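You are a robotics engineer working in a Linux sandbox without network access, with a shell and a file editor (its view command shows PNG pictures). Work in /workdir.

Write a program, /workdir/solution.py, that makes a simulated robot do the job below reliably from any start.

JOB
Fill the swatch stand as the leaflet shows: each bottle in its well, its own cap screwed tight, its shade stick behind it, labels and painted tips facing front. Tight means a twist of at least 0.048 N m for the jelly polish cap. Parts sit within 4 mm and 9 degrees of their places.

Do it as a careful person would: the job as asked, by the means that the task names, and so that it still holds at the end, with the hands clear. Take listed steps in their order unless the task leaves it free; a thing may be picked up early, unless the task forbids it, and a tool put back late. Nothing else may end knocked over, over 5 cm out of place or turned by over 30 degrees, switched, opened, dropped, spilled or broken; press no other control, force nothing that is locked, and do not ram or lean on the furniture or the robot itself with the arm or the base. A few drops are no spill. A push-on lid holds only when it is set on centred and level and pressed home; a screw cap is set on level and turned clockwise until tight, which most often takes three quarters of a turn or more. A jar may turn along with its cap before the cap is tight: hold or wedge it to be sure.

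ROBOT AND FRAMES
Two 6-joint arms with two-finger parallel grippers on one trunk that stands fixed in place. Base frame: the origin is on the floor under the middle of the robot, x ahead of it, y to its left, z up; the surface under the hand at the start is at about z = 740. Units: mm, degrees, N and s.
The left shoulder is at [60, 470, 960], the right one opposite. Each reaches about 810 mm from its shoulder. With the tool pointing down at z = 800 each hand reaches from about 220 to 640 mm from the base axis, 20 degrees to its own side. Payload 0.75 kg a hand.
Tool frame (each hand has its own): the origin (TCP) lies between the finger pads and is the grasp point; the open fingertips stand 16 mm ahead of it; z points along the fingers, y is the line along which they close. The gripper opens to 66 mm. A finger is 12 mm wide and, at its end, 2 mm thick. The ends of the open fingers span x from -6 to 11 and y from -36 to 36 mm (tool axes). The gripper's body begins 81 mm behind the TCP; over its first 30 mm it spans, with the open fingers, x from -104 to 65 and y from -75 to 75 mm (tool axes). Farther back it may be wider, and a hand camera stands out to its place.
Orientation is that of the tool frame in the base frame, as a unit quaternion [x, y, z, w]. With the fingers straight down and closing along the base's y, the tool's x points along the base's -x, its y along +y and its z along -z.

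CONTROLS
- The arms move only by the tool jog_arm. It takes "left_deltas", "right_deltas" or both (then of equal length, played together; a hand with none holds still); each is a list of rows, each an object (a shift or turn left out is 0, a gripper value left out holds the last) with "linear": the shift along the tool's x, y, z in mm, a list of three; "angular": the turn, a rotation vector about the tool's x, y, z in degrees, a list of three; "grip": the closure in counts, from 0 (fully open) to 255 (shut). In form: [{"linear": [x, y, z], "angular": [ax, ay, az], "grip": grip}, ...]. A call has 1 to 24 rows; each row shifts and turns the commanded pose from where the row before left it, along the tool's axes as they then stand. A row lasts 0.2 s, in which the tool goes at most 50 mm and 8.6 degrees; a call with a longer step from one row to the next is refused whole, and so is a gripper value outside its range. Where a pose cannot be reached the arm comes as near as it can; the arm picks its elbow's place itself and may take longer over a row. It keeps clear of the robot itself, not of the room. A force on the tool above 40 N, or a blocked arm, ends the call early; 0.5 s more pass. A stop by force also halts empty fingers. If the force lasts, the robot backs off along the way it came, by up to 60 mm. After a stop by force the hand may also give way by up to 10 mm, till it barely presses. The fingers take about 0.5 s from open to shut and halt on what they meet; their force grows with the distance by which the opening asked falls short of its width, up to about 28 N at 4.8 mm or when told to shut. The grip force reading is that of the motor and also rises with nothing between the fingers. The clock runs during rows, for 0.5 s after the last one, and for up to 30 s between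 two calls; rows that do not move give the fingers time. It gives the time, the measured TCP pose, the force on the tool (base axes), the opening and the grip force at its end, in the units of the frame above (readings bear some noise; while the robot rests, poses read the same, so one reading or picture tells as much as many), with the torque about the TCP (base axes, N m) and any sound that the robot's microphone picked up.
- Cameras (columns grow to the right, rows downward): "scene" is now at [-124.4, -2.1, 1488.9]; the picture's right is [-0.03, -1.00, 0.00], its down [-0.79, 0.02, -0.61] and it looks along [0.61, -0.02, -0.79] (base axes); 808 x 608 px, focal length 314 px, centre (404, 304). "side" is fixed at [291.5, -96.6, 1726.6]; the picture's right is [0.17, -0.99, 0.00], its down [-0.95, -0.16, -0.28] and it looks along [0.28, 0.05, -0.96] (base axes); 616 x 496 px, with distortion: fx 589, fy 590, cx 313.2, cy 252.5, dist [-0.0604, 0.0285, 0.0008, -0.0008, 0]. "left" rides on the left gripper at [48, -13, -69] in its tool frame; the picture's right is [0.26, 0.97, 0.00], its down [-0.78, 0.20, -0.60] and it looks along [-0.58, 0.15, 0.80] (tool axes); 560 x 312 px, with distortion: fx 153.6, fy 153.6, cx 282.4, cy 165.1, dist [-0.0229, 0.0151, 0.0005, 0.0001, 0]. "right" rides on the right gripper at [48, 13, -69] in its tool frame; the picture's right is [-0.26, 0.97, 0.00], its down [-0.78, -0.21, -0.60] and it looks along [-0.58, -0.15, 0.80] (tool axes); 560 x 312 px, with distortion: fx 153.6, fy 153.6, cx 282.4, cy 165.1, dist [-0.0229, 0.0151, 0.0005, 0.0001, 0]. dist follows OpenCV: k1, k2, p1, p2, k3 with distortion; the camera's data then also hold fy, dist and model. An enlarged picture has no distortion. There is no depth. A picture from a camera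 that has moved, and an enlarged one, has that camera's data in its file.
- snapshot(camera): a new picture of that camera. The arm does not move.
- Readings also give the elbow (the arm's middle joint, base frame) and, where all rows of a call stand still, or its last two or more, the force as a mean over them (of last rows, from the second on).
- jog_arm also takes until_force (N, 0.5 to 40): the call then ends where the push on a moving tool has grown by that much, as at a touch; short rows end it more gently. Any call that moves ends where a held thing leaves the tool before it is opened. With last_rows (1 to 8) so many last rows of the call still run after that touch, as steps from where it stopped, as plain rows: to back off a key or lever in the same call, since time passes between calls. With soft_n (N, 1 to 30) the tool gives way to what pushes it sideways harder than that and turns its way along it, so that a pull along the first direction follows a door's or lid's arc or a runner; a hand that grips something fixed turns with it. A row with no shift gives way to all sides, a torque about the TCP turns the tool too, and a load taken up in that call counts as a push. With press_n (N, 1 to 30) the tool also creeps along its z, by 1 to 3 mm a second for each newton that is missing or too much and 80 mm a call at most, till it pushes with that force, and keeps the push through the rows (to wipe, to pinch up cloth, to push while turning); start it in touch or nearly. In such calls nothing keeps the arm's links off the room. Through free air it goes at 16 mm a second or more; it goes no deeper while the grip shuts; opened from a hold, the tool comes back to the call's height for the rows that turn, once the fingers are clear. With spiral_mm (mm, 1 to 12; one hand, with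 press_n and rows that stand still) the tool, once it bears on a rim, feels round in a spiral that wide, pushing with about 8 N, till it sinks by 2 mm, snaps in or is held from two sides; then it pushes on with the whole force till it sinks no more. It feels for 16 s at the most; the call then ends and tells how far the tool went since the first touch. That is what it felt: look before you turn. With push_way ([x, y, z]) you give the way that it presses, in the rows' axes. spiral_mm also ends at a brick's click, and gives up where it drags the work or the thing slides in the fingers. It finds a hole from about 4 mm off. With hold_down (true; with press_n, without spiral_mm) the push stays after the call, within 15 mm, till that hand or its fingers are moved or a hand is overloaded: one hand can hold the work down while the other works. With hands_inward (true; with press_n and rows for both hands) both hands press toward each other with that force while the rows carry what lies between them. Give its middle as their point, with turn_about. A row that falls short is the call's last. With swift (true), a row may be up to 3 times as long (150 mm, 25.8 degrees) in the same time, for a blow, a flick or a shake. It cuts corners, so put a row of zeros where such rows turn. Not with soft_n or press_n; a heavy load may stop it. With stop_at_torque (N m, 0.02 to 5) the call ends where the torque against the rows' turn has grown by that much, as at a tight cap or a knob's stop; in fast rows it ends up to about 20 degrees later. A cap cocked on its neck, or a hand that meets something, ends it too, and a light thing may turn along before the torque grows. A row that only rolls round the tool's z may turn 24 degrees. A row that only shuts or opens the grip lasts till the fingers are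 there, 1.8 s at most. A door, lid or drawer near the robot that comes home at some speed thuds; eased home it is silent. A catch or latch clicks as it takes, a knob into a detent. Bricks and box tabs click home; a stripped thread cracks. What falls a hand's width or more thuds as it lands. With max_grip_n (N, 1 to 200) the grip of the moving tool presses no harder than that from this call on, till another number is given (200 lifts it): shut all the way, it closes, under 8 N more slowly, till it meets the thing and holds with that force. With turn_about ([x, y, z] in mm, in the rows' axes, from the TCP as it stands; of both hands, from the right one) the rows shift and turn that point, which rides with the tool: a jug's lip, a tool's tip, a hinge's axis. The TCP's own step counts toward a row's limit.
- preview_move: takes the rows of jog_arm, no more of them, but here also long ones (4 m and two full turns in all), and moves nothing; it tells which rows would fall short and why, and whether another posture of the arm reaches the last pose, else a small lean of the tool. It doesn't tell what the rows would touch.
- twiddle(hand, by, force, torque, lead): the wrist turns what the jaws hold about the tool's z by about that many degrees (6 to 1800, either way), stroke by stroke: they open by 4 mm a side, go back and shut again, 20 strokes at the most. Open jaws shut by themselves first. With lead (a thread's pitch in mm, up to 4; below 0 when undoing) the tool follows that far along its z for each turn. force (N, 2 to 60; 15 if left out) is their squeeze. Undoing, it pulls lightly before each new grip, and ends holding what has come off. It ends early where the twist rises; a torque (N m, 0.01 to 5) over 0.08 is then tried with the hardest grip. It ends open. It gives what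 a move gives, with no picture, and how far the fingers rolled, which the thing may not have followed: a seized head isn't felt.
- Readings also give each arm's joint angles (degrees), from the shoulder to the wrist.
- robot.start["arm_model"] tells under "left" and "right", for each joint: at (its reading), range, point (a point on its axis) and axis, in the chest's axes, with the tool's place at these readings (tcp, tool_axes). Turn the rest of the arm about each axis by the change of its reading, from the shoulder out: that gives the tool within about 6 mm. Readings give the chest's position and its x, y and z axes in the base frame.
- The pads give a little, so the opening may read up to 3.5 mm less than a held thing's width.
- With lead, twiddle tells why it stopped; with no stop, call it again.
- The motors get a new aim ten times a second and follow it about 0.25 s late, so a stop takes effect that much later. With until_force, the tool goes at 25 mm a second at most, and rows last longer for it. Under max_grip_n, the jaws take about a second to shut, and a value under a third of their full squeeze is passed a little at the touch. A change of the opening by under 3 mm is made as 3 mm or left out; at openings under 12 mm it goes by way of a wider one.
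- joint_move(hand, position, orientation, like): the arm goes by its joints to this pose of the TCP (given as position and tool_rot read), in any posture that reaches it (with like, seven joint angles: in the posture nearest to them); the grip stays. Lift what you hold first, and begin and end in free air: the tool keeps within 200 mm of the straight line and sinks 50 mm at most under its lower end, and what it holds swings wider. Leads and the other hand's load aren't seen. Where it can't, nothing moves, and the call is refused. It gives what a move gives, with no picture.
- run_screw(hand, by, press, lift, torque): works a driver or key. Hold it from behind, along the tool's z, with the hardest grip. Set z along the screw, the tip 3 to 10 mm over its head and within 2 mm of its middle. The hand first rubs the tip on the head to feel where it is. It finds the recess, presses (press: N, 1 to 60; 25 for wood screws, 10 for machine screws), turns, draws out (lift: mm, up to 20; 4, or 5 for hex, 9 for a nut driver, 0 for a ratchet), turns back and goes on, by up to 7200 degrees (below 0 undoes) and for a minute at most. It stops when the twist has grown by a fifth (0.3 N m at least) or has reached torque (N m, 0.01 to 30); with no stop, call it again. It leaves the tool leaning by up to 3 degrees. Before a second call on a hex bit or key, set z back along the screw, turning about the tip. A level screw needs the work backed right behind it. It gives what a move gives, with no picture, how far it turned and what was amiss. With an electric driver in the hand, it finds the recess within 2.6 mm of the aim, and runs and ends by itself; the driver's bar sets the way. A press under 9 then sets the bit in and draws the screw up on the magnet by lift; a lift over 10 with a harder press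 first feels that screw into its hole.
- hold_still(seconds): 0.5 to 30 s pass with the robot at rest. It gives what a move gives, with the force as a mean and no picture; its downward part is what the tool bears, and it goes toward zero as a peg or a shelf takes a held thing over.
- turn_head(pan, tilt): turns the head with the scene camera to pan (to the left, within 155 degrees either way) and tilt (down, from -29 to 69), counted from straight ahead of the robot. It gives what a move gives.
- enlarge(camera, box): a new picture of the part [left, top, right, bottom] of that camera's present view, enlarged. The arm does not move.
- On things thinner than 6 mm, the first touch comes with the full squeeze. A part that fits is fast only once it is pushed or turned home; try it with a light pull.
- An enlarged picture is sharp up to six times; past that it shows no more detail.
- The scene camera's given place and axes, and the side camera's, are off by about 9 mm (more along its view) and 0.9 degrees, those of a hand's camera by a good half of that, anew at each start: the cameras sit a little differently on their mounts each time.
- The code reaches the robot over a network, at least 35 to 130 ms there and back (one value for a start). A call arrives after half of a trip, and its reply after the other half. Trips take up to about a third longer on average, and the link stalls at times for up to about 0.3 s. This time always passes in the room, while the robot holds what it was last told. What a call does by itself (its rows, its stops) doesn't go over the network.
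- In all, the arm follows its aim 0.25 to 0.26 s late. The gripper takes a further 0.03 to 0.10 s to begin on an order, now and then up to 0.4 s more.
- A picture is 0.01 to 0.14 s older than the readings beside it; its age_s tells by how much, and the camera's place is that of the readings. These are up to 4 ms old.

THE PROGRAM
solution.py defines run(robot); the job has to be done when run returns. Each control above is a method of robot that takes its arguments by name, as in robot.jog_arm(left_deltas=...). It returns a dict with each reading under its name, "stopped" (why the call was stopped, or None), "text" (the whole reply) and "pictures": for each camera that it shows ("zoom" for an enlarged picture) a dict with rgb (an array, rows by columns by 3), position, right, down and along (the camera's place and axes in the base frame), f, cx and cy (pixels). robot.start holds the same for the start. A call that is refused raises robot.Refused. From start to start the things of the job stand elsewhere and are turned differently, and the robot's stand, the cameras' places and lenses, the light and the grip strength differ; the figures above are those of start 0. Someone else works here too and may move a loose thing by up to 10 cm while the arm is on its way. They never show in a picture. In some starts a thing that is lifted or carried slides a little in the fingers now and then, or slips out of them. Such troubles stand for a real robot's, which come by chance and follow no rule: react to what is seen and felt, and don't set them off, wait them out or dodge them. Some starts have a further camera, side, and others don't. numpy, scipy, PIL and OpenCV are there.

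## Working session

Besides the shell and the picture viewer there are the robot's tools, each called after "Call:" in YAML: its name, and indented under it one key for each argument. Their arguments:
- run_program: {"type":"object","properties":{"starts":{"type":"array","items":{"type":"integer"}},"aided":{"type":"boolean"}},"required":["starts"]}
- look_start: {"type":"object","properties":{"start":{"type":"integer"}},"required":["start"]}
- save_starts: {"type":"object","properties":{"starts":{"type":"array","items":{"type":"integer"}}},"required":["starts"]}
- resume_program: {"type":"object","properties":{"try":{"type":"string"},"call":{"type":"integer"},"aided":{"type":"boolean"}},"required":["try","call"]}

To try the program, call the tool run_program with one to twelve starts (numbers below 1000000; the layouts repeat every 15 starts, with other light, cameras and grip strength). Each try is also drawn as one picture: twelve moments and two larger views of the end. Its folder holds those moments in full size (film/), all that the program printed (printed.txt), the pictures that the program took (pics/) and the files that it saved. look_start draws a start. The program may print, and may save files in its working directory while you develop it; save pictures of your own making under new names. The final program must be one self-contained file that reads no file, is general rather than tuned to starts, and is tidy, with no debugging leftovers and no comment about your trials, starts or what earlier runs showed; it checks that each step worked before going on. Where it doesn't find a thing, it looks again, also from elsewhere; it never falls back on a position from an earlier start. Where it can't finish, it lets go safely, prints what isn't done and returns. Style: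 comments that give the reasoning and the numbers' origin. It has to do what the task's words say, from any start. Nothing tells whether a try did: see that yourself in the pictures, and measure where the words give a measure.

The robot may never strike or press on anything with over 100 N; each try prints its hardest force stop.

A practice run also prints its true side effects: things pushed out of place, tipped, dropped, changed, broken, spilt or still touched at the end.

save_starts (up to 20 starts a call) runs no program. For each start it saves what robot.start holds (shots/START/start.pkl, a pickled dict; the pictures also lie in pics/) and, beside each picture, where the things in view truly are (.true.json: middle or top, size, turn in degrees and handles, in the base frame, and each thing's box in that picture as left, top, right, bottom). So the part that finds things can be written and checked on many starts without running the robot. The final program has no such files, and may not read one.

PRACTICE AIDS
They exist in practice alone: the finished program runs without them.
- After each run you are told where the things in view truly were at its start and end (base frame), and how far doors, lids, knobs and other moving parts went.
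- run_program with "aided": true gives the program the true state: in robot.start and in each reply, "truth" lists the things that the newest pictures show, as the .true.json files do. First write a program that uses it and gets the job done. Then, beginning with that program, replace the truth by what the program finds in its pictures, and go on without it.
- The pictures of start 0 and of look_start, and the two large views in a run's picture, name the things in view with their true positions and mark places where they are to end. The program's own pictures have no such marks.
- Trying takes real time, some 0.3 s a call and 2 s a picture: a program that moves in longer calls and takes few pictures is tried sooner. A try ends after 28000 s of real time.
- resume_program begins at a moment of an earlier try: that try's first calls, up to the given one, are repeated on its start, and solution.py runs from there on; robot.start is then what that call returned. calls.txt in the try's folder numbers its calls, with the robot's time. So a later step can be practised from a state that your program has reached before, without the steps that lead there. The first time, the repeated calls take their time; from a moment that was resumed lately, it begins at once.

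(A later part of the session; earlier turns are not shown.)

```bash
cd /workdir; cat dev/devlib.py dev/mon.py dev/lib.py dev/fake.py dev/s3b.py dev/s5.py dev/p1.py
```

```text
# ---------------- development aids ----------------
import pickle,time,traceback,functools,os
np.set_printoptions(precision=1,suppress=True,linewidth=200)
LOG=open('out.txt','w'); NPIC=[0]; T0=time.time(); R=[None]; FITS=[]
def P(*a): print(*[('%.2f'%x if isinstance(x,(float,np.floating)) else x) for x in a],file=LOG,flush=True)
_print=print
def print(*a,**k):
    _print(*a,**k)
    if 'file' not in k: P('PRINT',*a)
def draw(im,view,pts,col):
    for u in view.project(pts)[0]:
        if np.all(abs(u)<5000): cv2.circle(im,tuple(np.round(u*16).astype(int)),8,col,-1,cv2.LINE_AA,4)
def tw(T): return np.r_[T[:3,3],turn_of(T)]
def lean(T): return np.r_[T[:3,3],T[:2,2]/RAD,math.atan2(T[1,0],T[0,0])/RAD] if T[2,2]>.9 else np.r_[T[:3,3],T[:3,2]*100]
def save(w,view,tag,parts=(),kit=True):
    im=(255*(view.image.clip(0,255)/255)**.7).astype(np.uint8)
    if kit: draw(im,view,visible_marks(view,LANDMARKS,HERE,w.screens(view))[::2,0],(255,255,0))
    for p in parts:
        if p.place is not None: draw(im,view,visible_marks(view,p.solids,p.pose,w.screens(view,p),True)[:,0],(255,0,0) if p.shade==5 else (0,255,0))
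    if view.arm: im=np.ascontiguousarray(im[::-1,::-1])
    cv2.putText(im,f'{NPIC[0]} {tag}',(4,16),0,.5,(255,0,0),2)
    cv2.imwrite(f'v{NPIC[0]:03d}.jpg',im[...,::-1],[cv2.IMWRITE_JPEG_QUALITY,93])
    pickle.dump(dict(rgb=view.image.clip(0,255).astype(np.uint8),f=view.focal,c=view.centre,pose=view.pose,arm=view.arm and view.arm.hand,tag=tag,state=state(w)),open(f'v{NPIC[0]:03d}.pkl','wb'))
    NPIC[0]+=1; return NPIC[0]-1
class Proxy:
    def __init__(s,robot,calls=0): s._r=robot; s.calls=calls; s.start=robot.start; s.Refused=robot.Refused; s.truth=None; s.clock=0; s.pics=0
    def __getattr__(s,k):
        def f(**kw):
            r=getattr(s._r,k)(**kw); s.calls+=1; s.pics+=k in('enlarge','snapshot')
            if r.get('truth') and k in('enlarge','snapshot'): s.truth=r['truth']
            s.clock=r.get('clock',s.clock)
            snd=[l for l in r.get('text','').split('\n') if 'sound' in l or 'heard' in l or 'short' in l]
            if r.get('stopped') or snd: P('   !!',s.calls,k,r.get('stopped'),snd)
            return r
        return f
def things(t):
    if isinstance(t,dict): t=t.get('things',None) or [x for v in t.values() if isinstance(v,(list,dict)) for x in things(v)]
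    return t or []
def truth_of(w,p):
    if not R[0].truth or p.place is None: return ''
    st=[t for t in things(R[0].truth) if 'stand' in t['name']]
    c=[t for t in things(R[0].truth) if p.name.split()[0] in t['name']]
    if not c: return ''
    o=np.array(ORIGIN); m=apply(p.pose,{'b':20,'c':4.3,'s':50}[p.name[0]]*Z)+o
    t=min(c,key=lambda t:np.linalg.norm(np.array(t['centre'])-m)); return 'TRUE-est %s y%s t%s'%(np.array(t['centre'])-m,t.get('yaw'),t.get('tilt'))
try: K=int(os.getcwd().split('start')[-1].split('_')[0])
except Exception: K=0
ORIGIN=[583.5 if K%15 in(3,12,13,14) else 533.5,-98 if K%15==11 else -48,772]
def state(w):
    return dict(calls=R[0].calls,arms=[{k:v for k,v in a.__dict__.items() if k not in('robot','load','reply')} for a in w.arms],
        parts=[{k:(v.hand if k=='holder' and v else v) for k,v in p.__dict__.items() if k not in('solids',)} for p in w.parts],
        clutter=[c.corners for c in w.clutter],rest={k:v for k,v in w.__dict__.items() if k not in('robot','arms','parts','clutter','lastview')})
def put_state(w,d):
    w.__dict__.update(d['rest']); w.clutter=[Solid(c,spacing=6) for c in d['clutter']]
    for a,x in zip(w.arms,d['arms']): a.__dict__.update(x)
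    for p,x in zip(w.parts,d['parts']):
        p.__dict__.update({k:v for k,v in x.items() if k not in('goal','seats')})
        if p.holder: p.holder=w.arms[p.holder=='right']; p.holder.load=p
def wrap(cls,name):
    def deco(f):
        g=getattr(cls,name); setattr(cls,name,lambda *a,**k:f(g,*a,**k))
    return deco
@wrap(World,'fit')
def _(g,w,*a):
    r=g(w,*a); FITS.append('%.2f'%r[2]); return r
@wrap(World,'hand_view')
def _(g,w,arm,*a):
    T=arm.tool; v=g(w,arm,*a); w.lastview=v; v.twist=twist_between(T,arm.tool); FITS.clear()
    if not a: P('  cal',save(w,v,'cal'),v.share,v.twist,'bias',arm.bias)
    return v
def seen(g,w,p,tag,*a):
    T=p.pose
    try: return g(w,*a)
    finally:
        v=w.lastview; P('  %s'%tag,save(w,v,tag+' '+p.name,[p]),'#%d'%R[0].calls,'kit %.2f %.1f'%(v.share,np.linalg.norm(v.twist[3:])),'/'.join(FITS),'d',twist_between(T,p.pose),'at',lean(p.pose),truth_of(w,p))
@wrap(World,'watch')
def _(g,w,p,*a): return seen(g,w,p,'see',p,*a)
@wrap(World,'watch_load')
def _(g,w,arm): return seen(g,w,arm.load,'held',arm)
@wrap(World,'find')
def _(g,w,parts,views):
    m=g(w,parts,views); P('FIND','#%d'%R[0].calls,[save(w,v,'scene',w.parts) for v in views if not hasattr(v,'saved') and not setattr(v,'saved',1)],' '.join('%s%s:%s'%(p.name[0],p.shade+1,'-' if p.place is None else '%.0f'%(10*m[p]-.5)+('' if any(p.is_at(s) for s in p.seats) else str(lean(p.place).round().astype(int)))) for p in parts)); return m
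@wrap(World,'calibrate_camera')
def _(g,w,arm):
    r=g(w,arm); P('mount',arm.hand,r,twist_between(arm.told_mount,arm.mount)); return r
_next=next_step
def next_step(w,p,*a):
    t=time.process_time(); r=_next(w,p,*a); arm,T,g,fin=r; tool=T@g[0]
    P(' plan',arm.hand,'tilt %.0f'%(math.acos(-tool[2,2])/RAD),'res %.0f'%arm.reserve(tool),lean(T).round(),'final' if fin else '','cpu %.1f'%(time.process_time()-t)); return r
def step(name):
    @wrap(Job,name)
    def _(g,j,*a,**k):
        pickle.dump(dict(state(j.world),pics={c:{**x,'rgb':x['rgb'][:,:,:1]*0} for c,x in R[0].start['pictures'].items()}),open(f'ck{R[0].calls}.pkl','wb'))
        P(name.upper(),*[x.name for x in a if isinstance(x,Part)],k or '','#%d clock %.0f real %.0f cpu %.0f'%(R[0].calls,R[0].clock,time.time()-T0,time.process_time())); return g(j,*a,**k)
for n in('take','put','tighten','recover','look_round'): step(n)
@wrap(Job,'press')
def _(g,j,arm,T):
    g(j,arm,T); P('  press',twist_between(T,arm.load.pose),'z %.1f'%arm.load.pose[2,3])
@wrap(Job,'twist')
def _(g,j,arm):
    r=g(j,arm); P('  twist %.3f'%r,'#%d'%R[0].calls,arm.opening,arm.reply[arm.hand+'_grip_force'],apply(arm.tool,PINCH)); return r
@wrap(Job,'plan_strokes')
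def _(g,j,cap):
    r=g(j,cap); P(' strokes',r[0].hand,'tilt %.0f'%(math.acos(-r[1][2,2])/RAD),r[2:]); return r
@wrap(Arm,'shut')
def _(g,arm,f):
    g(arm,f)
    if f!=TURNING_GRIP: P('  shut',arm.opening,arm.reply[arm.hand+'_grip_force'])
_run=run
def run(robot):
    R[0]=Proxy(robot)
    if RESUME:
        d=pickle.load(open('/workdir/runs/'+RESUME,'rb')); robot.start['pictures']=d['pics']; R[0].calls=d['calls']
        @wrap(Job,'begin')
        def _(g,j): put_state(j.world,d)
    try: _run(R[0])
    except Exception: P(traceback.format_exc()); _print('CRASH')
    P('END #%d clock %.0f real %.0f cpu %.0f pics %d'%(R[0].calls,R[0].clock,time.time()-T0,time.process_time(),R[0].pics))
import sys,glob,cv2
from viz import *
d=sorted(glob.glob('/workdir/runs/'+sys.argv[1]+'*'))[-1]; ids=[]
for a in sys.argv[2].split(','):
    ids+=list(range(int(a.split('-')[0]),int(a.split('-')[1])+1)) if '-' in a else [int(a)]
ims=[cv2.imread(f'{d}/v{i:03d}.jpg') for i in ids]; ims=[i[...,::-1] for i in ims if i is not None]
H=min(i.shape[0] for i in ims); ims=[cv2.resize(i,None,fx=H/i.shape[0],fy=H/i.shape[0],interpolation=cv2.INTER_AREA) for i in ims]
montage(ims,int(sys.argv[3]) if len(sys.argv)>3 else 3,'a.png',float(sys.argv[4]) if len(sys.argv)>4 else 1)
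import glob,pickle,sys,time
for _f in sorted(glob.glob('/workdir/src/[a-y]_*.py')): exec(compile(open(_f).read(),_f,'exec'))
from viz import *
np.set_printoptions(precision=2,suppress=True,linewidth=200)
def draw(im,view,marks,col=(0,255,0),sc=1):
    for u in view.project(marks[:,0] if marks.ndim==3 else marks)[0]:
        if np.all(abs(u)<5000): cv2.circle(im,tuple(np.round(((u+.5)*sc-.5)*16).astype(int)),10,col,-1,cv2.LINE_AA,4)
    return im
def rgb(v,g=.7): return gamma(v.image,g)
def load_view(path):
    d=pickle.load(open(path,'rb')); v=View(dict(rgb=d['rgb'],f=d['f'],cx=d['c'][0]+.5,cy=d['c'][1]+.5),d['pose']); v.d=d; return v
# kinematic dry run with faked vision: catches crashes and bad ways
from s3b import *
import traceback
k=int(sys.argv[1]); w0,views=make(k); w0.find(w0.parts,views)
base=shift(-np.array([583.5 if k%15 in(3,12,13,14) else 533.5,-98 if k%15==11 else -48,772]))
class Rb:
    Refused=KeyError
    def __init__(s):
        s.start=pickle.load(open('../shots/0/start.pkl','rb')); s.r=dict(s.start); s.t=0; s.n=0
        s.T={h:pose(Rotation.from_quat(s.r[h+'_tool_rot']).as_matrix(),s.r[h+'_position']) for h in('left','right')}
    def jog_arm(s,**k):
        for h in s.T:
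            for row in k.get(h+'_deltas',[]):
                s.T[h]=s.T[h]@pose(turn(row.get('angular',[0,0,0])),row.get('linear',[0,0,0])); s.t+=.2
                if 'grip' in row: s.r[h+'_gripper_width']=66*(1-row['grip']/255) if row['grip']<255 else s.r[h+'_gripper_width']-13.5; s.t+=1
            s.r[h+'_position']=s.T[h][:3,3]; s.r[h+'_tool_rot']=Rotation.from_matrix(s.T[h][:3,:3]).as_quat(); s.r[h+'_wrist_torque']=[0,0,.1]
        s.t+=.6; s.n+=1; s.r['stopped']=None; return dict(s.r)
    def hold_still(s,seconds): return s.jog_arm()
    def turn_head(s,**k): pass
rb=Rb(); Arm.USUAL_LAGS={1:np.zeros(6),-1:np.zeros(6)}
def survey(w):
    if w.head is None:
        w.head=1; w.clutter=w0.clutter
        for a in w.arms: a.base=base
        for p,q in zip(w.parts,w0.parts): p.place=q.place
World.survey=survey; World.calibrate_camera=lambda *a:True; World.hand_view=World.watch=World.watch_load=lambda *a:None; World.fit_at_rest=lambda w,p,v,g,*a:(g,1)
for n in('take','put','tighten'):
    def f(j,p,g=getattr(Job,n),n=n,**k):
        t=time.time(); c=rb.t; g(j,p,**k); print(n[:2]+p.name[0]+str(p.shade+1),'%.0f/%.0f'%(time.time()-t,rb.t-c),end='; ')
    setattr(Job,n,f)
sw=Arm.swing
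def swing(a,*st):
    L=sys._getframe(1).f_locals
    if 'best' in L and L['best'][0]>1.5: print('\nSHORT %.1f'%L['best'][0],a.hand,a.tool[:3,3].round(),a.tool_at(st[-1])[:3,3].round())
    sw(a,*st)
Arm.swing=swing
ps=Job.plan_strokes
def f(j,c): r=ps(j,c); print('[',r[0].hand,'%.0f'%(math.acos(-r[1][2,2])/RAD),*r[2:],end=']'); return r
Job.plan_strokes=f
run(rb); print(rb.t,rb.n)
from s3 import *
MADE=pickle.load(open('made.pkl','rb'))
def make(k):
    d=D[k]; w=World(Fake(d)); m,poses=MADE[k]
    for a in w.arms: a.joints=joints_of(a.side,hand_pose([300,a.side*400,1000])); a.base=m['base']
    w.head=m['head']; w.grey=m['grey']; w.clutter=[Solid(c,spacing=6) for c in m['clutter']]
    return w,[View(d[n],p,w.grey) for n,p in zip('LMR',poses)]
from s3b import *
ims=[]
for k in D if len(sys.argv)<2 else map(int,sys.argv[1:]):
    t0=time.time(); w,views=make(k); d=D[k]
    o=np.array([583.5 if k%15 in(3,12,13,14) else 533.5,-98 if k%15==11 else -48,772])
    m=w.find(w.parts,views); t1=time.time(); m2=w.find(w.parts,views)
    print(k,'t %.1f %.1f'%(t1-t0,time.time()-t1),'merits',*[''.join('%d'%min(9,x[p]*10-.5) if p.place is not None else '-' for p in w.parts) for x in (m,m2)],end='')
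    tb=[t for t in d['truth'] if 'bottle' in t['name']]; s=''
    for p,t in zip(w.parts,tb):
        if p.place is not None:
            e=apply(p.place,20*Z)+o-t['centre']; y=(math.atan2(p.place[1,0],p.place[0,0])/RAD-90-t['yaw']+180)%360-180
            s+=' (%.1f; %.0f)'%(np.linalg.norm(e),y)
    print('  ',s,[ (p.name,p.place[:3,3].round()) for p in w.parts[6:] if p.place is not None and not any(p.is_at(x) for x in p.seats)])
from s3b import *
for k in D if len(sys.argv)<2 else map(int,sys.argv[1:]):
    w,views=make(k); w.find(w.parts,views); w.arms[0].base=w.arms[1].base=shift(-np.array([583.5 if k%15 in(3,12,13,14) else 533.5,-98 if k%15==11 else -48,772])); out=[]; t0=time.time()
    for p in w.parts:
        s=p.name[0]+p.name.split()[1][1]+':'
        try:
          for leg in range(4):
            arm,T,g,fin=next_step(w,p); tool=T@g[0]
            p.place=inverse(g[0]); p.holder=arm; p.final_grip=g[3]; arm.opening=g[1]
            _,Q,g2,fin=next_step(w,p); p.holder=None; p.place=Q; tool2=Q@g2[0]
            tilt=lambda t:math.acos(-t[2,2])/RAD
            s+=' %s%.0f(%.0f,%.0f)'%(arm.hand[0].upper(),tilt(tool),arm.reserve(tool),arm.reserve(tool2))
            if fin: break
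            s+='@%.0f,%.0f,%.0f'%(*Q[:2,3],turn_of(Q)[2])
        except Trouble as e: s+=" FAIL"+("h" if p.holder else ""); p.holder=None; p.place=p.goal
        out.append(s)
    print(k,'%.0fs'%(time.time()-t0),' | '.join(out))
```

View /workdir/start0/pics/000_scene.png

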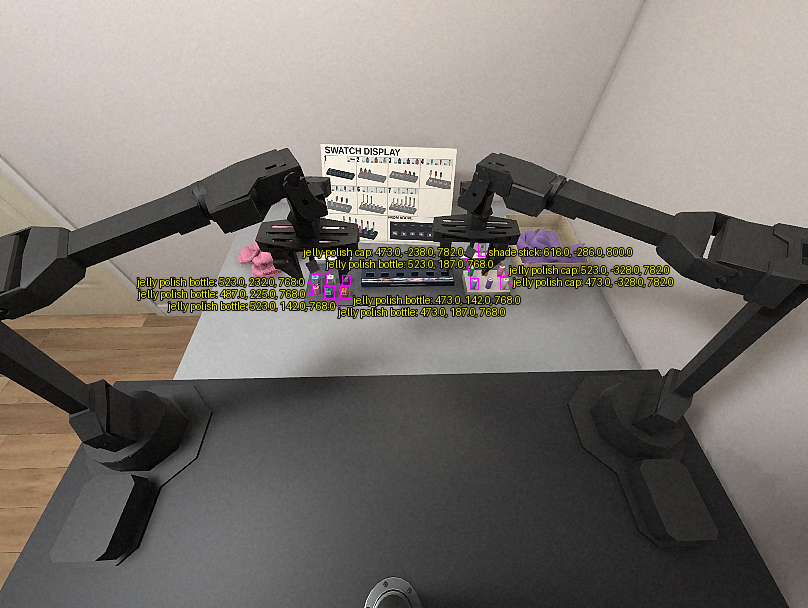

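```bash
cd /workdir/runs/016_start131; grep -n "^TAKE\|^PUT\|^TIGHTEN\|^PRINT\|^END\|^FIND" out.txt | cut -c1-170 | head -120
```

```text
1:FIND #7 [0, 1, 2] b1:9[-11 235 -24   0   0  -1] b2:10[-61 190 -24   0   0  -1] b3:9[  8 296 -24   0   0 105] b4:10[-61 280 -24   0   0   0] b5:9[-11 190 -24   0   0   3
12:TAKE bottle 01 Snow  #39 clock 71 real 73 cpu 16
19:PUT bottle 01 Snow {'regrip': False} #57 clock 96 real 92 cpu 16
31:TAKE bottle 02 Coral  #85 clock 129 real 138 cpu 17
38:PUT bottle 02 Coral {'regrip': False} #103 clock 151 real 158 cpu 18
45:TAKE bottle 02 Coral  #120 clock 171 real 178 cpu 19
52:PUT bottle 02 Coral {'regrip': False} #145 clock 208 real 208 cpu 19
66:TAKE bottle 03 Ice  #192 clock 262 real 271 cpu 21
73:PUT bottle 03 Ice {'regrip': False} #211 clock 292 real 293 cpu 21
82:TAKE bottle 03 Ice  #227 clock 310 real 315 cpu 22
89:PUT bottle 03 Ice {'regrip': False} #251 clock 346 real 345 cpu 23
99:TAKE bottle 04 Blush  #282 clock 386 real 396 cpu 24
106:PUT bottle 04 Blush {'regrip': False} #296 clock 409 real 417 cpu 25
112:TAKE bottle 04 Blush  #307 clock 425 real 435 cpu 25
119:PUT bottle 04 Blush {'regrip': False} #320 clock 448 real 454 cpu 26
130:TAKE bottle 05 Dusk  #353 clock 486 real 500 cpu 27
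137:PUT bottle 05 Dusk {'regrip': False} #375 clock 520 real 525 cpu 28
144:TAKE bottle 05 Dusk  #393 clock 542 real 548 cpu 28
151:PUT bottle 05 Dusk {'regrip': False} #422 clock 584 real 578 cpu 29
162:TAKE bottle 06 Reef  #454 clock 621 real 621 cpu 30
169:PUT bottle 06 Reef {'regrip': False} #471 clock 648 real 641 cpu 30
175:TAKE bottle 06 Reef  #480 clock 661 real 655 cpu 31
182:PUT bottle 06 Reef {'regrip': False} #493 clock 684 real 675 cpu 32
188:TAKE bottle 06 Reef  #504 clock 698 real 689 cpu 32
195:PUT bottle 06 Reef {'regrip': False} #517 clock 712 real 705 cpu 33
203:TAKE cap 01 Snow  #533 clock 733 real 732 cpu 34
210:PUT cap 01 Snow {'regrip': False} #547 clock 756 real 751 cpu 34
231:TIGHTEN cap 01 Snow  #628 clock 850 real 883 cpu 37
241:TAKE cap 02 Coral  #691 clock 982 real 1073 cpu 38
248:PUT cap 02 Coral {'regrip': False} #716 clock 1020 real 1099 cpu 39
262:PRINT Trying again, since cap 02 Coral is not where it was thought to be.
265:FIND #773 [157, 158, 159] b1:6[ 25 120   0   0   0  88] b2:6 b3:5[-5 28  0  0  0 -7] b4:9[  2 -19 -12   5   1   0] b5:10[  1 -66 -13   3   2  -1] b6:10 c1:5[-15 103  
266:TAKE cap 02 Coral  #773 clock 1090 real 1188 cpu 56
273:PUT cap 02 Coral {'regrip': False} #801 clock 1143 real 1219 cpu 57
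301:PRINT Trying again, since the right arm was stopped: stopped in row 16 (right hand): the arm was blocked; the commanded pose is now the measured one.
305:PRINT Stopped, since the right arm was stopped: stopped in row 9 (right hand): the force on the tool passed its limit at 47 N (the readings are from after the stop); 
306:PRINT Not done: bottle 01 Snow, bottle 03 Ice, bottle 04 Blush, bottle 05 Dusk, cap 01 Snow, cap 02 Coral, cap 03 Ice, cap 04 Blush, cap 05 Dusk, cap 06 Reef, stick 0
307:END #896 clock 1400 real 1468 cpu 60 pics 181
```

```bash
cd /workdir/dev; python mon.py 016_start131 0-2 3 0.8; ls -la ../pics/a.png; cat viz.py; cat s3.py | head -40; du -sh /workdir/runs; df -h /workdir | tail -1
```

```text
-rw-r--r-- 1 agent agent 1112589 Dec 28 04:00 ../pics/a.png
import numpy as np, cv2, pickle
def montage(ims,cols,path,scale=1.0,labels=None):
    ims=[cv2.resize(i,None,fx=scale,fy=scale,interpolation=cv2.INTER_AREA if scale<1 else cv2.INTER_CUBIC) if scale!=1 else i.copy() for i in ims]
    H=max(i.shape[0] for i in ims); W=max(i.shape[1] for i in ims)
    out=np.zeros((H*((len(ims)+cols-1)//cols),W*cols,3),np.uint8)
    for k,i in enumerate(ims):
        i=np.ascontiguousarray(i)
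        if labels is not None: cv2.putText(i,str(labels[k]),(4,16),0,0.55,(255,255,0),2)
        out[k//cols*H:k//cols*H+i.shape[0],k%cols*W:k%cols*W+i.shape[1]]=i
    cv2.imwrite('/workdir/pics/'+path,out[...,::-1])
def gamma(i,g=0.5): return (255*(i/255.)**g).astype(np.uint8)
from lib import *
D={int(f.split('start')[1].split('/')[0]):pickle.load(open(f,'rb')) for f in sorted(glob.glob('../runs/015_*/scene.pkl'))}
class Fake:
    def __init__(s,d): s.d=d; s.start=pickle.load(open('../shots/0/start.pkl','rb')); s.start['pictures']['scene']=d['whole']
    def enlarge(s,**k): return {'pictures':{'zoom':s.d['wide']}}
def make(k):
    d=D[k]; w=World(Fake(d))
    for a in w.arms: a.joints=joints_of(a.side,hand_pose([300,a.side*400,1000]))
    w.find_kit(); views=[]
    for n in 'LMR':
        v=View(d[n],w.head,w.grey); t,_=w.locate_camera(v,0*Z,spread((.1,.1,.1),.7)); v.pose=motion(t,0*Z)@v.pose; views.append(v)
    return w,views
if __name__=='__main__':
  ims=[]
  for k in D if len(sys.argv)<2 else map(int,sys.argv[1:]):
    t0=time.time(); w,views=make(k); d=D[k]; t1=time.time()
    o=np.array([583.5 if k%15 in(3,12,13,14) else 533.5,-98 if k%15==11 else -48,772])
    for anywhere in (False,True):
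        for p in w.parts[::-1] if not anywhere else w.parts:
            if p.place is None: w.search(p,views,anywhere)
    print(k,'kit err',(inverse(w.arms[0].base)[:3,3]-o).round(),turn_of(w.arms[0].base).round(1),w.grey.round(),[round(v.share,2) for v in views],'t %.1f %.1f'%(t1-t0,time.time()-t1),'merits',''.join('%d'%min(9,p.merit*10) if p.place is not None else '-' for p in w.parts))
    tb=[t for t in d['truth'] if 'bottle' in t['name']]; s=''
    for p,t in zip(w.parts,tb):
        if p.place is not None:
            e=apply(p.place,20*Z)+o-t['centre']; y=(math.atan2(p.place[1,0],p.place[0,0])/RAD-90-t['yaw']+180)%360-180
            v=views[0]; s+=' (%.0f %.0f %.0f; %.0f; %s)'%(*e,y,'/'.join('%.2f'%i if i is not None else '-' for i in (w.ink(p,v,p.place),w.ink(p,v,p.place@FLIP))))
    print('  ',s)
    v=View(d['wide'],w.head,w.grey); im=rgb(v).copy()
    for c in w.clutter: draw(im,v,c.points[c.points[:,2]<0],(255,0,0))
    for p in w.parts:
        if p.place is not None: draw(im,v,visible_marks(v,p.solids,p.place,[])[::3])
    ims.append(im[150:420])
  montage(ims[-4:],2,'a.png')
4.1G	/workdir/runs
/dev/vda        252G  5.6G   76G   7% /
```

View /workdir/pics/a.png

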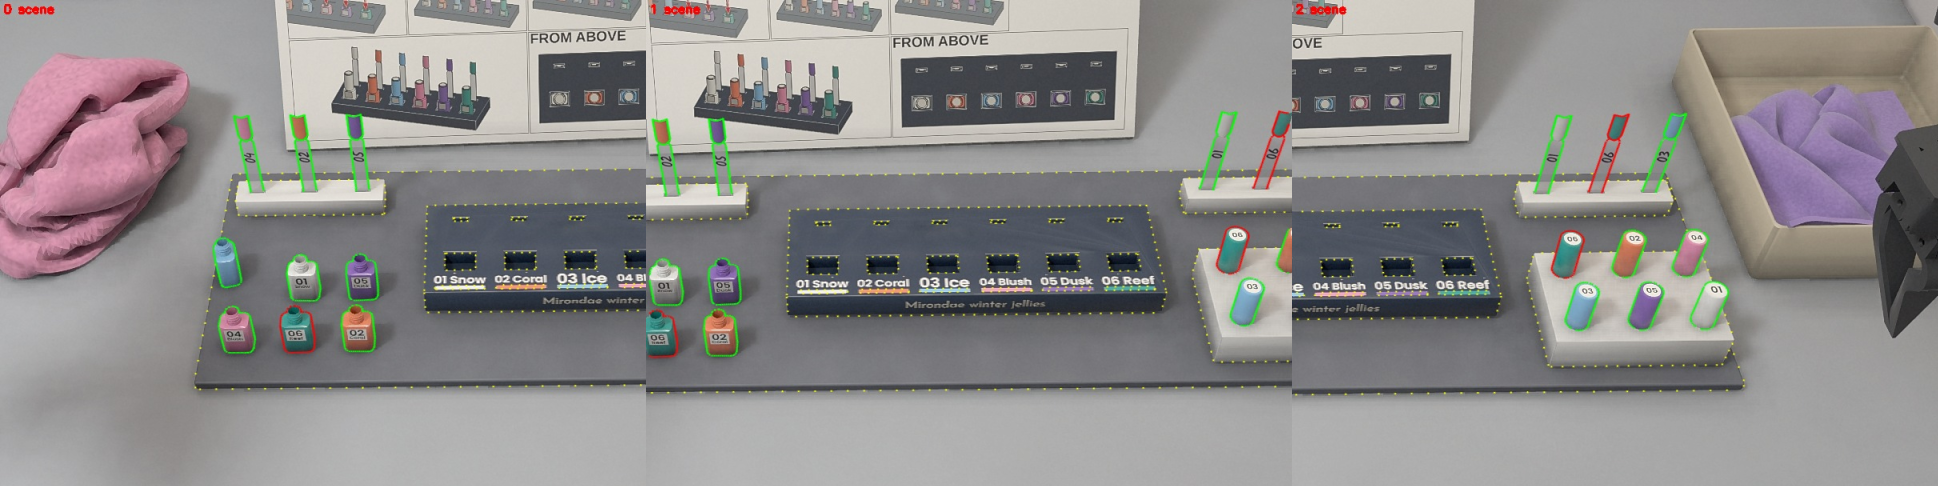

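```bash
cd /workdir/runs/016_start120; grep -n "^TAKE\|^PUT\|^TIGHTEN\|^PRINT\|^END" out.txt | cut -c1-140 | sed -n 22,110p
```

```text
167:TAKE cap 01 Snow  #404 clock 564 real 564 cpu 32
174:PUT cap 01 Snow {'regrip': False} #429 clock 600 real 592 cpu 33
191:TIGHTEN cap 01 Snow  #483 clock 662 real 675 cpu 35
201:TAKE cap 02 Coral  #551 clock 789 real 869 cpu 36
208:PUT cap 02 Coral {'regrip': False} #577 clock 828 real 896 cpu 36
229:TIGHTEN cap 02 Coral  #640 clock 899 real 989 cpu 39
239:TAKE cap 03 Ice  #699 clock 1023 real 1168 cpu 40
246:PUT cap 03 Ice {'regrip': False} #721 clock 1056 real 1190 cpu 40
264:TIGHTEN cap 03 Ice  #773 clock 1113 real 1264 cpu 42
267:PRINT Trying again, since cap 03 Ice is not where it was thought to be.
271:TAKE cap 03 Ice  #787 clock 1136 real 1309 cpu 55
272:PRINT Trying again, since there is no way to bring cap 03 Ice to its place.
276:TAKE cap 03 Ice  #793 clock 1150 real 1338 cpu 73
282:PRINT Trying again, since the fingers shut to 9 mm on cap 03 Ice, not to 16.
287:PRINT Trying again, since cap 03 Ice is not in sight.
292:PRINT Trying again, since cap 03 Ice is not in sight.
297:PRINT Trying again, since cap 03 Ice is not in sight.
302:TAKE stick 01 Snow  #887 clock 1320 real 1603 cpu 186
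309:PUT stick 01 Snow {'regrip': False} #913 clock 1377 real 1634 cpu 187
318:TAKE stick 01 Snow  #935 clock 1406 real 1671 cpu 188
321:TAKE stick 01 Snow  #941 clock 1425 real 1682 cpu 188
328:PUT stick 01 Snow {'regrip': False} #961 clock 1448 real 1700 cpu 189
357:PRINT Trying again, since stick 01 Snow does not go in.
362:PUT stick 01 Snow {'regrip': False} #1064 clock 1560 real 1893 cpu 210
393:PRINT Trying again, since stick 01 Snow does not go in.
398:PUT stick 01 Snow {'regrip': True} #1166 clock 1679 real 2074 cpu 234
404:PRINT Trying again, since stick 01 Snow is not where it was thought to be.
409:TAKE stick 01 Snow  #1198 clock 1743 real 2157 cpu 256
410:PRINT Trying again, since there is no way to bring stick 01 Snow to its place.
415:TAKE stick 01 Snow  #1213 clock 1766 real 2194 cpu 277
416:PRINT Trying again, since there is no way to bring stick 01 Snow to its place.
421:TAKE stick 01 Snow  #1227 clock 1789 real 2235 cpu 301
422:PRINT Trying again, since there is no way to bring stick 01 Snow to its place.
427:TAKE stick 02 Coral  #1241 clock 1815 real 2269 cpu 320
434:PUT stick 02 Coral {'regrip': False} #1259 clock 1858 real 2291 cpu 320
467:PRINT Trying again, since stick 02 Coral does not go in.
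472:PUT stick 02 Coral {'regrip': False} #1387 clock 1988 real 2515 cpu 343
506:PRINT Trying again, since stick 02 Coral does not go in.
511:PUT stick 02 Coral {'regrip': True} #1516 clock 2139 real 2755 cpu 370
520:TAKE stick 02 Coral  #1537 clock 2191 real 2798 cpu 371
527:PUT stick 02 Coral {'regrip': True} #1558 clock 2215 real 2819 cpu 372
536:TAKE stick 02 Coral  #1573 clock 2232 real 2843 cpu 373
543:PUT stick 02 Coral {'regrip': True} #1595 clock 2256 real 2863 cpu 373
552:TAKE stick 02 Coral  #1615 clock 2278 real 2897 cpu 374
559:PUT stick 02 Coral {'regrip': True} #1632 clock 2297 real 2914 cpu 375
565:TAKE stick 02 Coral  #1641 clock 2306 real 2926 cpu 376
572:PUT stick 02 Coral {'regrip': True} #1662 clock 2329 real 2946 cpu 376
580:TAKE stick 02 Coral  #1680 clock 2349 real 2970 cpu 377
587:PUT stick 02 Coral {'regrip': True} #1704 clock 2376 real 2990 cpu 378
593:TAKE stick 03 Ice  #1713 clock 2387 real 3005 cpu 378
600:PUT stick 03 Ice {'regrip': False} #1737 clock 2425 real 3034 cpu 379
650:PRINT Trying again, since stick 03 Ice does not go in.
655:PUT stick 03 Ice {'regrip': False} #1966 clock 2657 real 3373 cpu 414
666:PRINT Trying again, since stick 03 Ice does not go all the way down.
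671:PUT stick 03 Ice {'regrip': True} #2007 clock 2730 real 3473 cpu 434
680:TAKE stick 03 Ice  #2031 clock 2779 real 3515 cpu 435
687:PUT stick 03 Ice {'regrip': True} #2047 clock 2797 real 3530 cpu 435
693:TAKE stick 03 Ice  #2058 clock 2809 real 3545 cpu 436
700:PUT stick 03 Ice {'regrip': True} #2075 clock 2827 real 3562 cpu 436
709:TAKE stick 03 Ice  #2094 clock 2848 real 3589 cpu 437
716:PUT stick 03 Ice {'regrip': True} #2115 clock 2871 real 3612 cpu 438
719:PRINT Trying again, since the right arm was stopped: stopped in row 5 (right hand): the held thing left the tool; the commanded pose is 
724:TAKE stick 03 Ice  #2134 clock 2887 real 3676 cpu 468
725:PRINT Trying again, since there is no way to bring stick 03 Ice to its place.
730:TAKE stick 03 Ice  #2149 clock 2920 real 3722 cpu 490
731:PRINT Trying again, since there is no way to bring stick 03 Ice to its place.
736:TAKE stick 03 Ice  #2164 clock 2945 real 3772 cpu 515
737:PRINT Trying again, since there is no way to bring stick 03 Ice to its place.
742:TAKE stick 04 Blush  #2178 clock 2972 real 3813 cpu 537
749:PUT stick 04 Blush {'regrip': False} #2195 clock 3017 real 3838 cpu 538
752:PRINT Trying again, since the left arm was stopped: stopped in row 16 (left hand): the held thing left the tool; the commanded pose is n
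757:TAKE stick 04 Blush  #2215 clock 3042 real 3912 cpu 569
758:PRINT Trying again, since there is no way to bring stick 04 Blush to its place.
763:TAKE stick 04 Blush  #2230 clock 3075 real 3964 cpu 594
764:PRINT Trying again, since there is no way to bring stick 04 Blush to its place.
769:TAKE stick 04 Blush  #2245 clock 3103 real 4030 cpu 632
770:PRINT Trying again, since there is no way to bring stick 04 Blush to its place.
775:TAKE stick 04 Blush  #2259 clock 3143 real 4099 cpu 671
776:PRINT Trying again, since there is no way to bring stick 04 Blush to its place.
781:TAKE stick 04 Blush  #2273 clock 3184 real 4165 cpu 703
782:PRINT Trying again, since there is no way to bring stick 04 Blush to its place.
787:TAKE stick 05 Dusk  #2287 clock 3218 real 4219 cpu 729
794:PUT stick 05 Dusk {'regrip': False} #2313 clock 3278 real 4251 cpu 730
803:TAKE stick 05 Dusk  #2333 clock 3308 real 4307 cpu 731
806:TAKE stick 05 Dusk  #2339 clock 3327 real 4320 cpu 732
813:PUT stick 05 Dusk {'regrip': False} #2360 clock 3351 real 4358 cpu 733
827:TAKE stick 06 Reef  #2407 clock 3409 real 4442 cpu 734
834:PUT stick 06 Reef {'regrip': False} #2419 clock 3423 real 4459 cpu 735
845:TAKE bottle 01 Snow  #2448 clock 3447 real 4544 cpu 767
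```

```bash
cd /workdir/runs/016_start120; sed -n '302,345p;787,845p' out.txt | cut -c1-200 | sed 's/  */ /g'
```

```text
TAKE stick 01 Snow #887 clock 1320 real 1603 cpu 186
 plan right tilt 54 res 19 [ 84. -195. -22. -4. -0. -9.] cpu 0.2
 see 209 #890 kit 0.90 1.1 0.78 d [1. 1.4 2.6 0.3 0.9 0.2] at [ 84.3 -193.9 -21.9 -2.2 -1.2 -6.2] TRUE-est [-0.9 -0.1 -0. ] y-90.0 t4
 see 210 #897 kit 0.78 0.9 0.88 d [-1.2 2.5 -0.2 -0.8 -0.5 1.4] at [ 83.5 -194.4 -20.6 0.3 -0. -6.4] TRUE-est [ 1.7 -0.5 -1.4] y-90.0 t1
 see 211 #904 kit 0.87 1.1 0.92 d [ 0. 0.1 0. -0. 0.1 -0. ] at [ 83.5 -194.4 -20.6 0.4 -0. -6.3] TRUE-est [ 1.6 -0.6 -1.4] y-90.0 t1
 shut 9.60 24.40
 held 212 #913 kit 0.87 0.6 0.88 d [-0.3 0.7 0.3 -0.2 1.3 0.4] at [ 83.8 -193.8 12.1 0.9 0.8 -5.9] TRUE-est [ 1.9 -0.9 -2.1] y-90.0 t1
PUT stick 01 Snow {'regrip': False} #913 clock 1377 real 1634 cpu 187
 plan right tilt 40 res 15 [-44. -50. -23. -82. 57. 0.] cpu 0.2
 held 213 #916 kit 0.75 6.6 0.93 d [ 1.5 0.8 -1.5 -0.6 4.6 -3.7] at [-47.6 -48.9 -7.5 -80.2 59.7 1.6] TRUE-est [-2.8 -4. -0.2] y54.0 t89
 held 214 #923 kit 0.77 1.8 0.95 d [-0.3 0.6 -0.4 -1.3 -1.5 -1.7] at [-46. -51.7 -19.7 -81.7 57.7 0.4] TRUE-est [-3.7 -4.2 0.5] y56.0 t90
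 held 215 #925 kit 0.76 1.6 0.95 d [-0.4 0.4 -0.2 -1.5 -1.1 -0.1] at [-45.5 -52. -19.4 -81.6 57.7 0.4] TRUE-est [-4.1 -4.8 0.2] y56.0 t90
 held 216 #927 kit 0.77 2.1 0.95 d [-0.3 0.4 -0.2 -1.8 -1.5 -0.4] at [-45.9 -51.4 -15.6 -81.7 57.6 0.3] TRUE-est [-3.8 -4.4 0.5] y56.0 t90
 held 217 #930 kit 0.79 2.4 0.95 d [-0.3 0.4 -0.1 -2.1 -1.6 -0.5] at [-46.3 -52.2 -18.5 -81.5 58. 0.4] TRUE-est [-3.5 -4.8 0.3] y56.0 t90
 press [-0.1 -0.3 -0.5 -0.2 -1.4 2.2] z -23.1
 see 218 #934 kit 0.79 2.0 0.96 d [-0.6 -1.3 -0.2 -1. -1.4 2.6] at [-45.4 -52.9 -20.7 -81.2 58.3 -2.9] TRUE-est [-4.5 -5.2 -0.9] y56.0 t90
TAKE stick 01 Snow #935 clock 1406 real 1671 cpu 188
 plan left tilt 24 res 22 [-45. -53. -21. -81. 58. -3.] cpu 0.0
 see 219 #941 kit 0.72 3.1 0.95 d [-3. -2.3 1.6 1.8 -7. 7.7] at [-43.7 -59.9 -13. -82.5 55.7 -9.2] TRUE-est [-5.6 3.1 -5.4] y56.0 t90
TAKE stick 01 Snow #941 clock 1425 real 1682 cpu 188
 plan left tilt 33 res 17 [-44. -60. -13. -83. 56. -9.] cpu 0.0
 see 220 #943 kit 0.52 1.7 0.97 d [-0.2 0.7 -0.2 -1.1 -0.1 0.7] at [-44.7 -60. -12.3 -82.4 56. -8.4] TRUE-est [-4.5 3.1 -6.5] y56.0 t90
 see 221 #950 kit 0.62 2.2 0.97 d [ 0.3 1.3 -0. 0.2 -0.1 -1.5] at [-44.5 -60.1 -13.8 -82.6 56.1 -6.2] TRUE-est [-4.7 3.1 -6.1] y56.0 t90
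 see 222 #956 kit 0.59 2.4 0.95 d [ 0.2 0.6 0. 0.1 0.2 -1. ] at [-44.4 -59.9 -14.9 -82.7 56.1 -5.1] TRUE-est [-4.8 2.9 -5.6] y56.0 t90
 shut 10.20 22.10
 held 223 #961 kit 0.47 2.1 0.96 d [ 0.1 0.2 -0.6 0.7 -1.7 -1.5] at [-44.9 -59.7 11.9 -82.4 56.6 -3.9] TRUE-est [-4.4 3.4 -2.9] y56.0 t90
PUT stick 01 Snow {'regrip': False} #961 clock 1448 real 1700 cpu 189
 plan left tilt 62 res 30 [ 45. 115. -18. 0. 0. 0.] final cpu 0.0
 held 224 #965 kit 0.93 2.6 0.95 d [-0.2 -0.3 -0.1 0.3 -1.8 -2.2] at [ 43.6 113.7 16.4 0.1 0.5 0.1] TRUE-est [0.8 1.8 0.6] y-91.0 t0
 held 225 #972 kit 0.90 1.7 0.95 d [ 0. -0.6 -0.1 0.4 0.1 -1.7] at [ 44.5 115.5 1.2 0.1 -0.1 0. ] TRUE-est [ 0.9 2.6 -0.2] y-92.0 t1
 press [-0.3 -0.6 -0.4 1.4 -2.3 7.4] z 1.4
 held 226 #974 kit 0.93 1.5 0.96 d [ 0.2 0.1 -0.2 0.1 0.7 -1.5] at [ 46.3 113.4 -0.1 -0.5 0.1 -0.6] TRUE-est [0.7 1.5 0.1] y-92.0 t1
 held 227 #982 kit 0.94 1.9 0.95 d [-0.1 -0.1 -0.1 0.4 0. -2. ] at [ 46.1 114.7 3.6 -0.3 0.1 -0.5] TRUE-est [0.7 2.3 0.4] y-92.0 t1
 held 228 #984 kit 0.93 1.4 0.96 d [-0. -0.1 -0.2 0.5 0.4 -1.3] at [ 45.2 115.3 2.6 -0.3 0. -0.7] TRUE-est [0.5 1.6 0.4] y-92.0 t1
 press [-0.1 -0.6 0.1 2. -1. 7.4] z 1.4
 held 229 #986 kit 0.95 1.9 0.98 d [ 0.1 0.2 -0.1 -0.2 0.4 -1.8] at [ 46.6 114.4 -0.5 -0.4 0.1 0. ] TRUE-est [0.3 1.6 0.5] y-91.0 t1
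 held 230 #992 kit 0.86 1.6 0.98 d [-0.1 0.1 -0.1 0.1 0.2 -1.6] at [ 43.6 115.4 1.5 -0.3 -0.4 -0.4] TRUE-est [0.2 2. 0.5] y-92.0 t1
 press [-0.5 -0.8 -0.1 2.5 -2.4 7.2] z 1.2
 held 231 #994 kit 0.91 1.5 0.99 d [ 0.2 0.4 -0.1 -0.2 0.5 -1.5] at [ 46. 113.2 -0.3 -0.4 0.3 -0.2] TRUE-est [-0.2 1.6 0.3] y-92.0 t2
 held 232 #998 kit 0.92 1.6 0.90 d [ 0.1 -0.1 -0. 0.2 0.3 -1.5] at [ 45.9 114.9 2.3 -0.3 0.5 0. ] TRUE-est [-0.2 1.7 0.7] y-91.0 t2
 press [-0.2 -0.9 -0.2 3.4 -1.9 7.1] z 1.1
 held 233 #1000 kit 0.95 1.7 0.94 d [ 0.2 0.5 -0.2 -0.4 0.7 -1.7] at [ 48.6 113.8 -0.5 -0.4 0. -0.4] TRUE-est [-0.8 1.2 0.5] y-92.0 t2
 held 234 #1008 kit 0.93 1.3 0.86 d [-0.3 -0. -0. 0.2 -0.5 -1.3] at [ 44.5 115.9 0.6 0.2 0.5 0.1] TRUE-est [-0.1 1.6 -0.6] y-91.0 t3
 press [-0.3 -0.8 0. 3.9 -1.5 8. ] z 2.0
TAKE stick 05 Dusk #2287 clock 3218 real 4219 cpu 729
 plan left tilt 53 res 16 [ 84. 195. -22. -3. 1. -3.] cpu 0.3
 see 668 #2290 kit 1.00 1.7 0.90 d [ 0.2 1.1 0. -1. -0.4 0.7] at [ 82.8 194.3 -21.6 -2.1 0.4 -3. ] TRUE-est [ 0.6 -0.7 -0.3] y-90.0 t4
 see 669 #2301 kit 1.00 1.3 0.90 d [ 0.1 -0.1 0.5 -0.1 0.3 0.1] at [ 82.7 194.6 -21.5 -2.2 0.3 -2.5] TRUE-est [ 0.8 -0.8 -0.4] y-90.0 t4
 see 670 #2309 kit 1.00 1.7 0.84 d [ 0. 0. -0. -0.1 0.1 0.1] at [ 82.5 194.6 -21.4 -2.2 0.3 -2.5] TRUE-est [ 0.9 -0.9 -0.6] y-90.0 t4
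 shut 10.20 23.50
 held 671 #2313 kit 0.96 2.9 0.90 d [-0.5 -1. -0.2 3.5 -0.8 -0.1] at [ 86.2 194.6 8.7 -3.2 1. -2.4] TRUE-est [-1.9 -0.5 -0.6] y-90.0 t3
PUT stick 05 Dusk {'regrip': False} #2313 clock 3278 real 4251 cpu 730
 plan left tilt 40 res 15 [-39. -24. -23. -91. 42. 0.] cpu 0.3
 held 672 #2317 kit 0.58 1.1 0.79 d [ 0.6 -0.1 -1.3 -0.9 -0.8 0.1] at [-38.5 -22.2 -4. -89.8 44. 0. ] TRUE-est [-4.1 1.2 -1. ] y65.0 t91
 held 673 #2319 kit 0.41 2.2 0.85 d [-0.3 -0.3 -0.1 1.1 -2. 0.4] at [-37.1 -25.8 -15.5 -90.4 42.7 -0.7] TRUE-est [-4.1 1.5 -1.1] y66.0 t92
 held 674 #2323 kit 0.47 1.9 0.86 d [-0.3 -0.2 -0. 0.7 -1.5 1.2] at [-37.4 -25. -15.6 -90.5 42.5 -0.9] TRUE-est [-3.9 1.7 -1. ] y66.0 t91
 held 675 #2325 kit 0.51 2.0 0.86 d [-0.4 -0.3 0.1 0.9 -1.7 0.7] at [-38.3 -26. -15.2 -90.5 42.6 -1.6] TRUE-est [-3. 1.7 -0.9] y66.0 t91
 held 676 #2328 kit 0.56 2.2 0.84 d [-0.3 -0.2 0. 1.1 -1.9 0.4] at [-37.6 -26. -15.4 -90.5 42.4 -1.6] TRUE-est [-3.7 1.8 -1.8] y66.0 t91
 press [-0.5 -0.3 -0.1 0.5 -2.8 8.7] z -16.6
 see 677 #2332 kit 0.71 2.0 0.61 d [-0.8 -0.3 -2.9 -1.6 -7. 1.4] at [-39.9 -33.3 -21.9 -88.3 46.8 -1.9] TRUE-est [-2.5 2.9 -0.2] y65.0 t90
TAKE stick 05 Dusk #2333 clock 3308 real 4307 cpu 731
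 plan right tilt 41 res 28 [-40. -33. -22. -88. 47. -2.] cpu 0.0
 see 678 #2339 kit 0.78 1.9 0.97 d [ 0.9 0.9 1.7 7.3 11.3 -1.5] at [-32.5 -21.9 -23.4 -89.7 44.2 0.3] TRUE-est [-9.1 -7.2 0.2] y65.0 t90
TAKE stick 05 Dusk #2339 clock 3327 real 4320 cpu 732
 plan right tilt 40 res 28 [-33. -22. -23. -90. 44. 0.] cpu 0.0
 see 679 #2341 kit 0.74 2.7 0.98 d [-0.1 0.2 -0.1 -0.3 -0.4 0.3] at [-32.9 -22.3 -23.1 -89.6 44.4 0.5] TRUE-est [-8.8 -6.9 -0.2] y65.0 t90
 see 680 #2347 kit 0.85 2.2 0.98 d [-0.5 -1.1 -0.1 -0.7 -0.2 2.1] at [-33.5 -22.5 -21. -89.5 44.7 -1.6] TRUE-est [-8.2 -6.8 -1.2] y65.0 t90
 see 681 #2355 kit 0.78 3.1 0.97 d [ 0.1 0.1 -1.9 -1.2 -1.1 -0.2] at [-34.8 -23.7 -21.2 -88. 47.6 -1.4] TRUE-est [-6.8 -6.1 -1.1] y64.0 t90
 shut 10.20 21.00
 held 682 #2360 kit 0.70 2.2 0.53/0.90 d [ 6.9 12.4 -0. 0.3 -1.5 -23.4] at [-34.2 -25.6 -13.8 -85.8 46.1 22.5] TRUE-est [-7.4 -5.5 -0.5] y65.0 t72
PUT stick 05 Dusk {'regrip': False} #2360 clock 3351 real 4358 cpu 733
 plan right tilt 36 res 29 [ 45. -69. -18. 0. 0. 0.] final cpu 0.0
 held 683 #2363 kit 0.65 2.4 0.71 d [-0.1 -0.5 0.3 3. 0.4 0.9] at [ 46.6 -65.9 17.5 -0. -0.2 0.2] TRUE-est [-5.1 -3.9 -1.5] y-85.0 t3
 held 684 #2370 kit 0.61 0.5 0.71 d [-0.2 -0.7 0.1 0.3 -0.2 0.1] at [ 43.1 -68.9 1.4 -0.2 -0.6 -0.1] TRUE-est [-4.4 -3.5 -1.4] y-86.0 t2
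 held 685 #2377 kit 0.64 0.6 0.74 d [-0.1 -0.8 -0. 0.6 0.1 0.2] at [ 44.9 -68.6 3.3 -0.3 -0.3 -0.1] TRUE-est [-5.1 -4.1 -1.3] y-86.0 t2
 press [ 0.5 -0.7 0.3 3.6 2.2 7.4] z 1.4
 held 686 #2379 kit 0.61 0.8 0.73 d [-0.8 0.3 -0.1 -1.6 -1.1 0.2] at [ 46.7 -67.9 1.6 -0.4 0.4 0.3] TRUE-est [-4.9 -3.4 -1.6] y-85.0 t0
 held 687 #2387 kit 0.64 0.4 0.76 d [-0.1 -1.1 0.1 1.3 -0.1 0.5] at [ 45.4 -69.1 3.2 -1.1 0.2 0.2] TRUE-est [-5. -4.1 -1.2] y-85.0 t0
 held 688 #2393 kit 0.62 0.8 0.77 d [-0.1 -0.4 0.2 -0.5 0.1 0.3] at [ 44.2 -68.6 3.4 -0.5 -0.4 0.4] TRUE-est [-5.3 -4.1 -1.4] y-85.0 t1
 held 689 #2400 kit 0.64 0.5 0.78 d [-0. -0.3 0.1 -0.2 0. 0.2] at [ 44.5 -68.8 3.8 -0.2 -0.6 0.2] TRUE-est [-4.8 -3.7 -1.8] y-86.0 t1
 press [-0.1 -0.2 -0. -0.1 -0. -0.2] z -6.2
 held 690 #2402 kit 0.60 0.7 0.75 d [-0. 0.1 0. -0.9 0.1 0.4] at [ 43.7 -68.9 -5.8 -0.1 0.1 -0. ] TRUE-est [-5.1 -4.2 -2.2] y-86.0 t1
 press [ 0.1 -0.3 -0.1 0.7 -0.1 4.5] z -16.5
 see 691 #2406 kit 0.59 0.4 0.89 d [-0.2 1.4 0. -0.6 -0.2 0.7] at [ 44.1 -69.2 -17.3 1.4 0.2 0. ] TRUE-est [-5.8 -4. -0.7] y-87.0 t2
TAKE stick 06 Reef #2407 clock 3409 real 4442 cpu 734
 plan right tilt 31 res 17 [ 84. -238. -22. -3. -0. 4.] cpu 0.0
 see 692 #2409 kit 0.81 1.8 0.97 d [-0.8 0.5 -3.4 -0.8 1. 0.9] at [ 83.6 -237. -21. -2.9 0.8 1.1] TRUE-est [-2.5 -1.7 -1. ] y-90.0 t4
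 see 693 #2413 kit 0.81 1.1 0.90 d [ 0.2 0.1 0.1 -0.4 0.8 0.5] at [ 83.2 -236.2 -20.4 -2.8 0.6 1.2] TRUE-est [-2.3 -2.3 -1.5] y-90.0 t4
 see 694 #2415 kit 0.82 1.0 0.81 d [ 0.1 0. -0. -0.2 0.3 0.2] at [ 83. -235.9 -20.2 -2.8 0.5 1.2] TRUE-est [-2.1 -2.6 -1.7] y-90.0 t4
 shut 10.20 22.30
 held 695 #2419 kit 0.79 0.8 0.66/0.65 d [-0.5 -2.4 0.1 2.9 -1.1 1.8] at [ 84.9 -236.5 13.2 -4.9 0.9 1.2] TRUE-est [-1.1 -2.3 -3. ] y-90.0 t4
PUT stick 06 Reef {'regrip': False} #2419 clock 3423 real 4459 cpu 735
 plan right tilt 25 res 35 [ 45. -115. -18. 0. 0. 0.] final cpu 0.0
 held 696 #2421 kit 0.67 1.1 0.80 d [-0.4 0.3 -0.2 -1.2 0.3 -0.2] at [ 44. -116.4 18. -0.1 0.5 -0.7] TRUE-est [-3.4 -4.1 -2. ] y-92.0 t1
 held 697 #2428 kit 0.65 0.7 0.81 d [-0.1 -0. -0.2 -0.8 0.4 0.1] at [ 44.6 -114.4 3.8 -0.1 0.5 -0.1] TRUE-est [-3.1 -5. -1.8] y-91.0 t1
 press [-0.1 -0.3 0. 0.6 -0.2 -0.1] z -6.1
 held 698 #2430 kit 0.65 0.7 0.79 d [-0.1 0.2 -0.1 -1.2 0.1 0.1] at [ 44.1 -115.1 -6. -0.1 0.2 -0.1] TRUE-est [-3.5 -4.1 -2. ] y-90.0 t2
 press [ 0.2 -0.8 0.2 3.3 0.8 4.2] z -16.8
 see 699 #2434 kit 0.68 0.5 0.98 d [-0.8 2.1 1. -0.9 0.1 0.5] at [ 43.8 -114.9 -17.5 2.1 0.8 1. ] TRUE-est [-4.2 -3.8 -0.4] y-88.0 t3
LOOK_ROUND #2435 clock 3442 real 4488 cpu 735
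FIND #2440 [700, 701, 702] b1:8[ 31 115 10 -99 -12 3] b2:5[-19 65 9 100 3 -8] b3:6[15 18 0 -1 1 85] b4:10[ -3 -27 -13 -2 1 2] b5:10[ -2 -73 -14 -2 1 0] b6:10[ -2 -119 -13 0 
FIND #2448 [703, 704, 705, 706, 707, 708, 709, 710] c3:- s3:-
TAKE bottle 01 Snow #2448 clock 3447 real 4544 cpu 767
```

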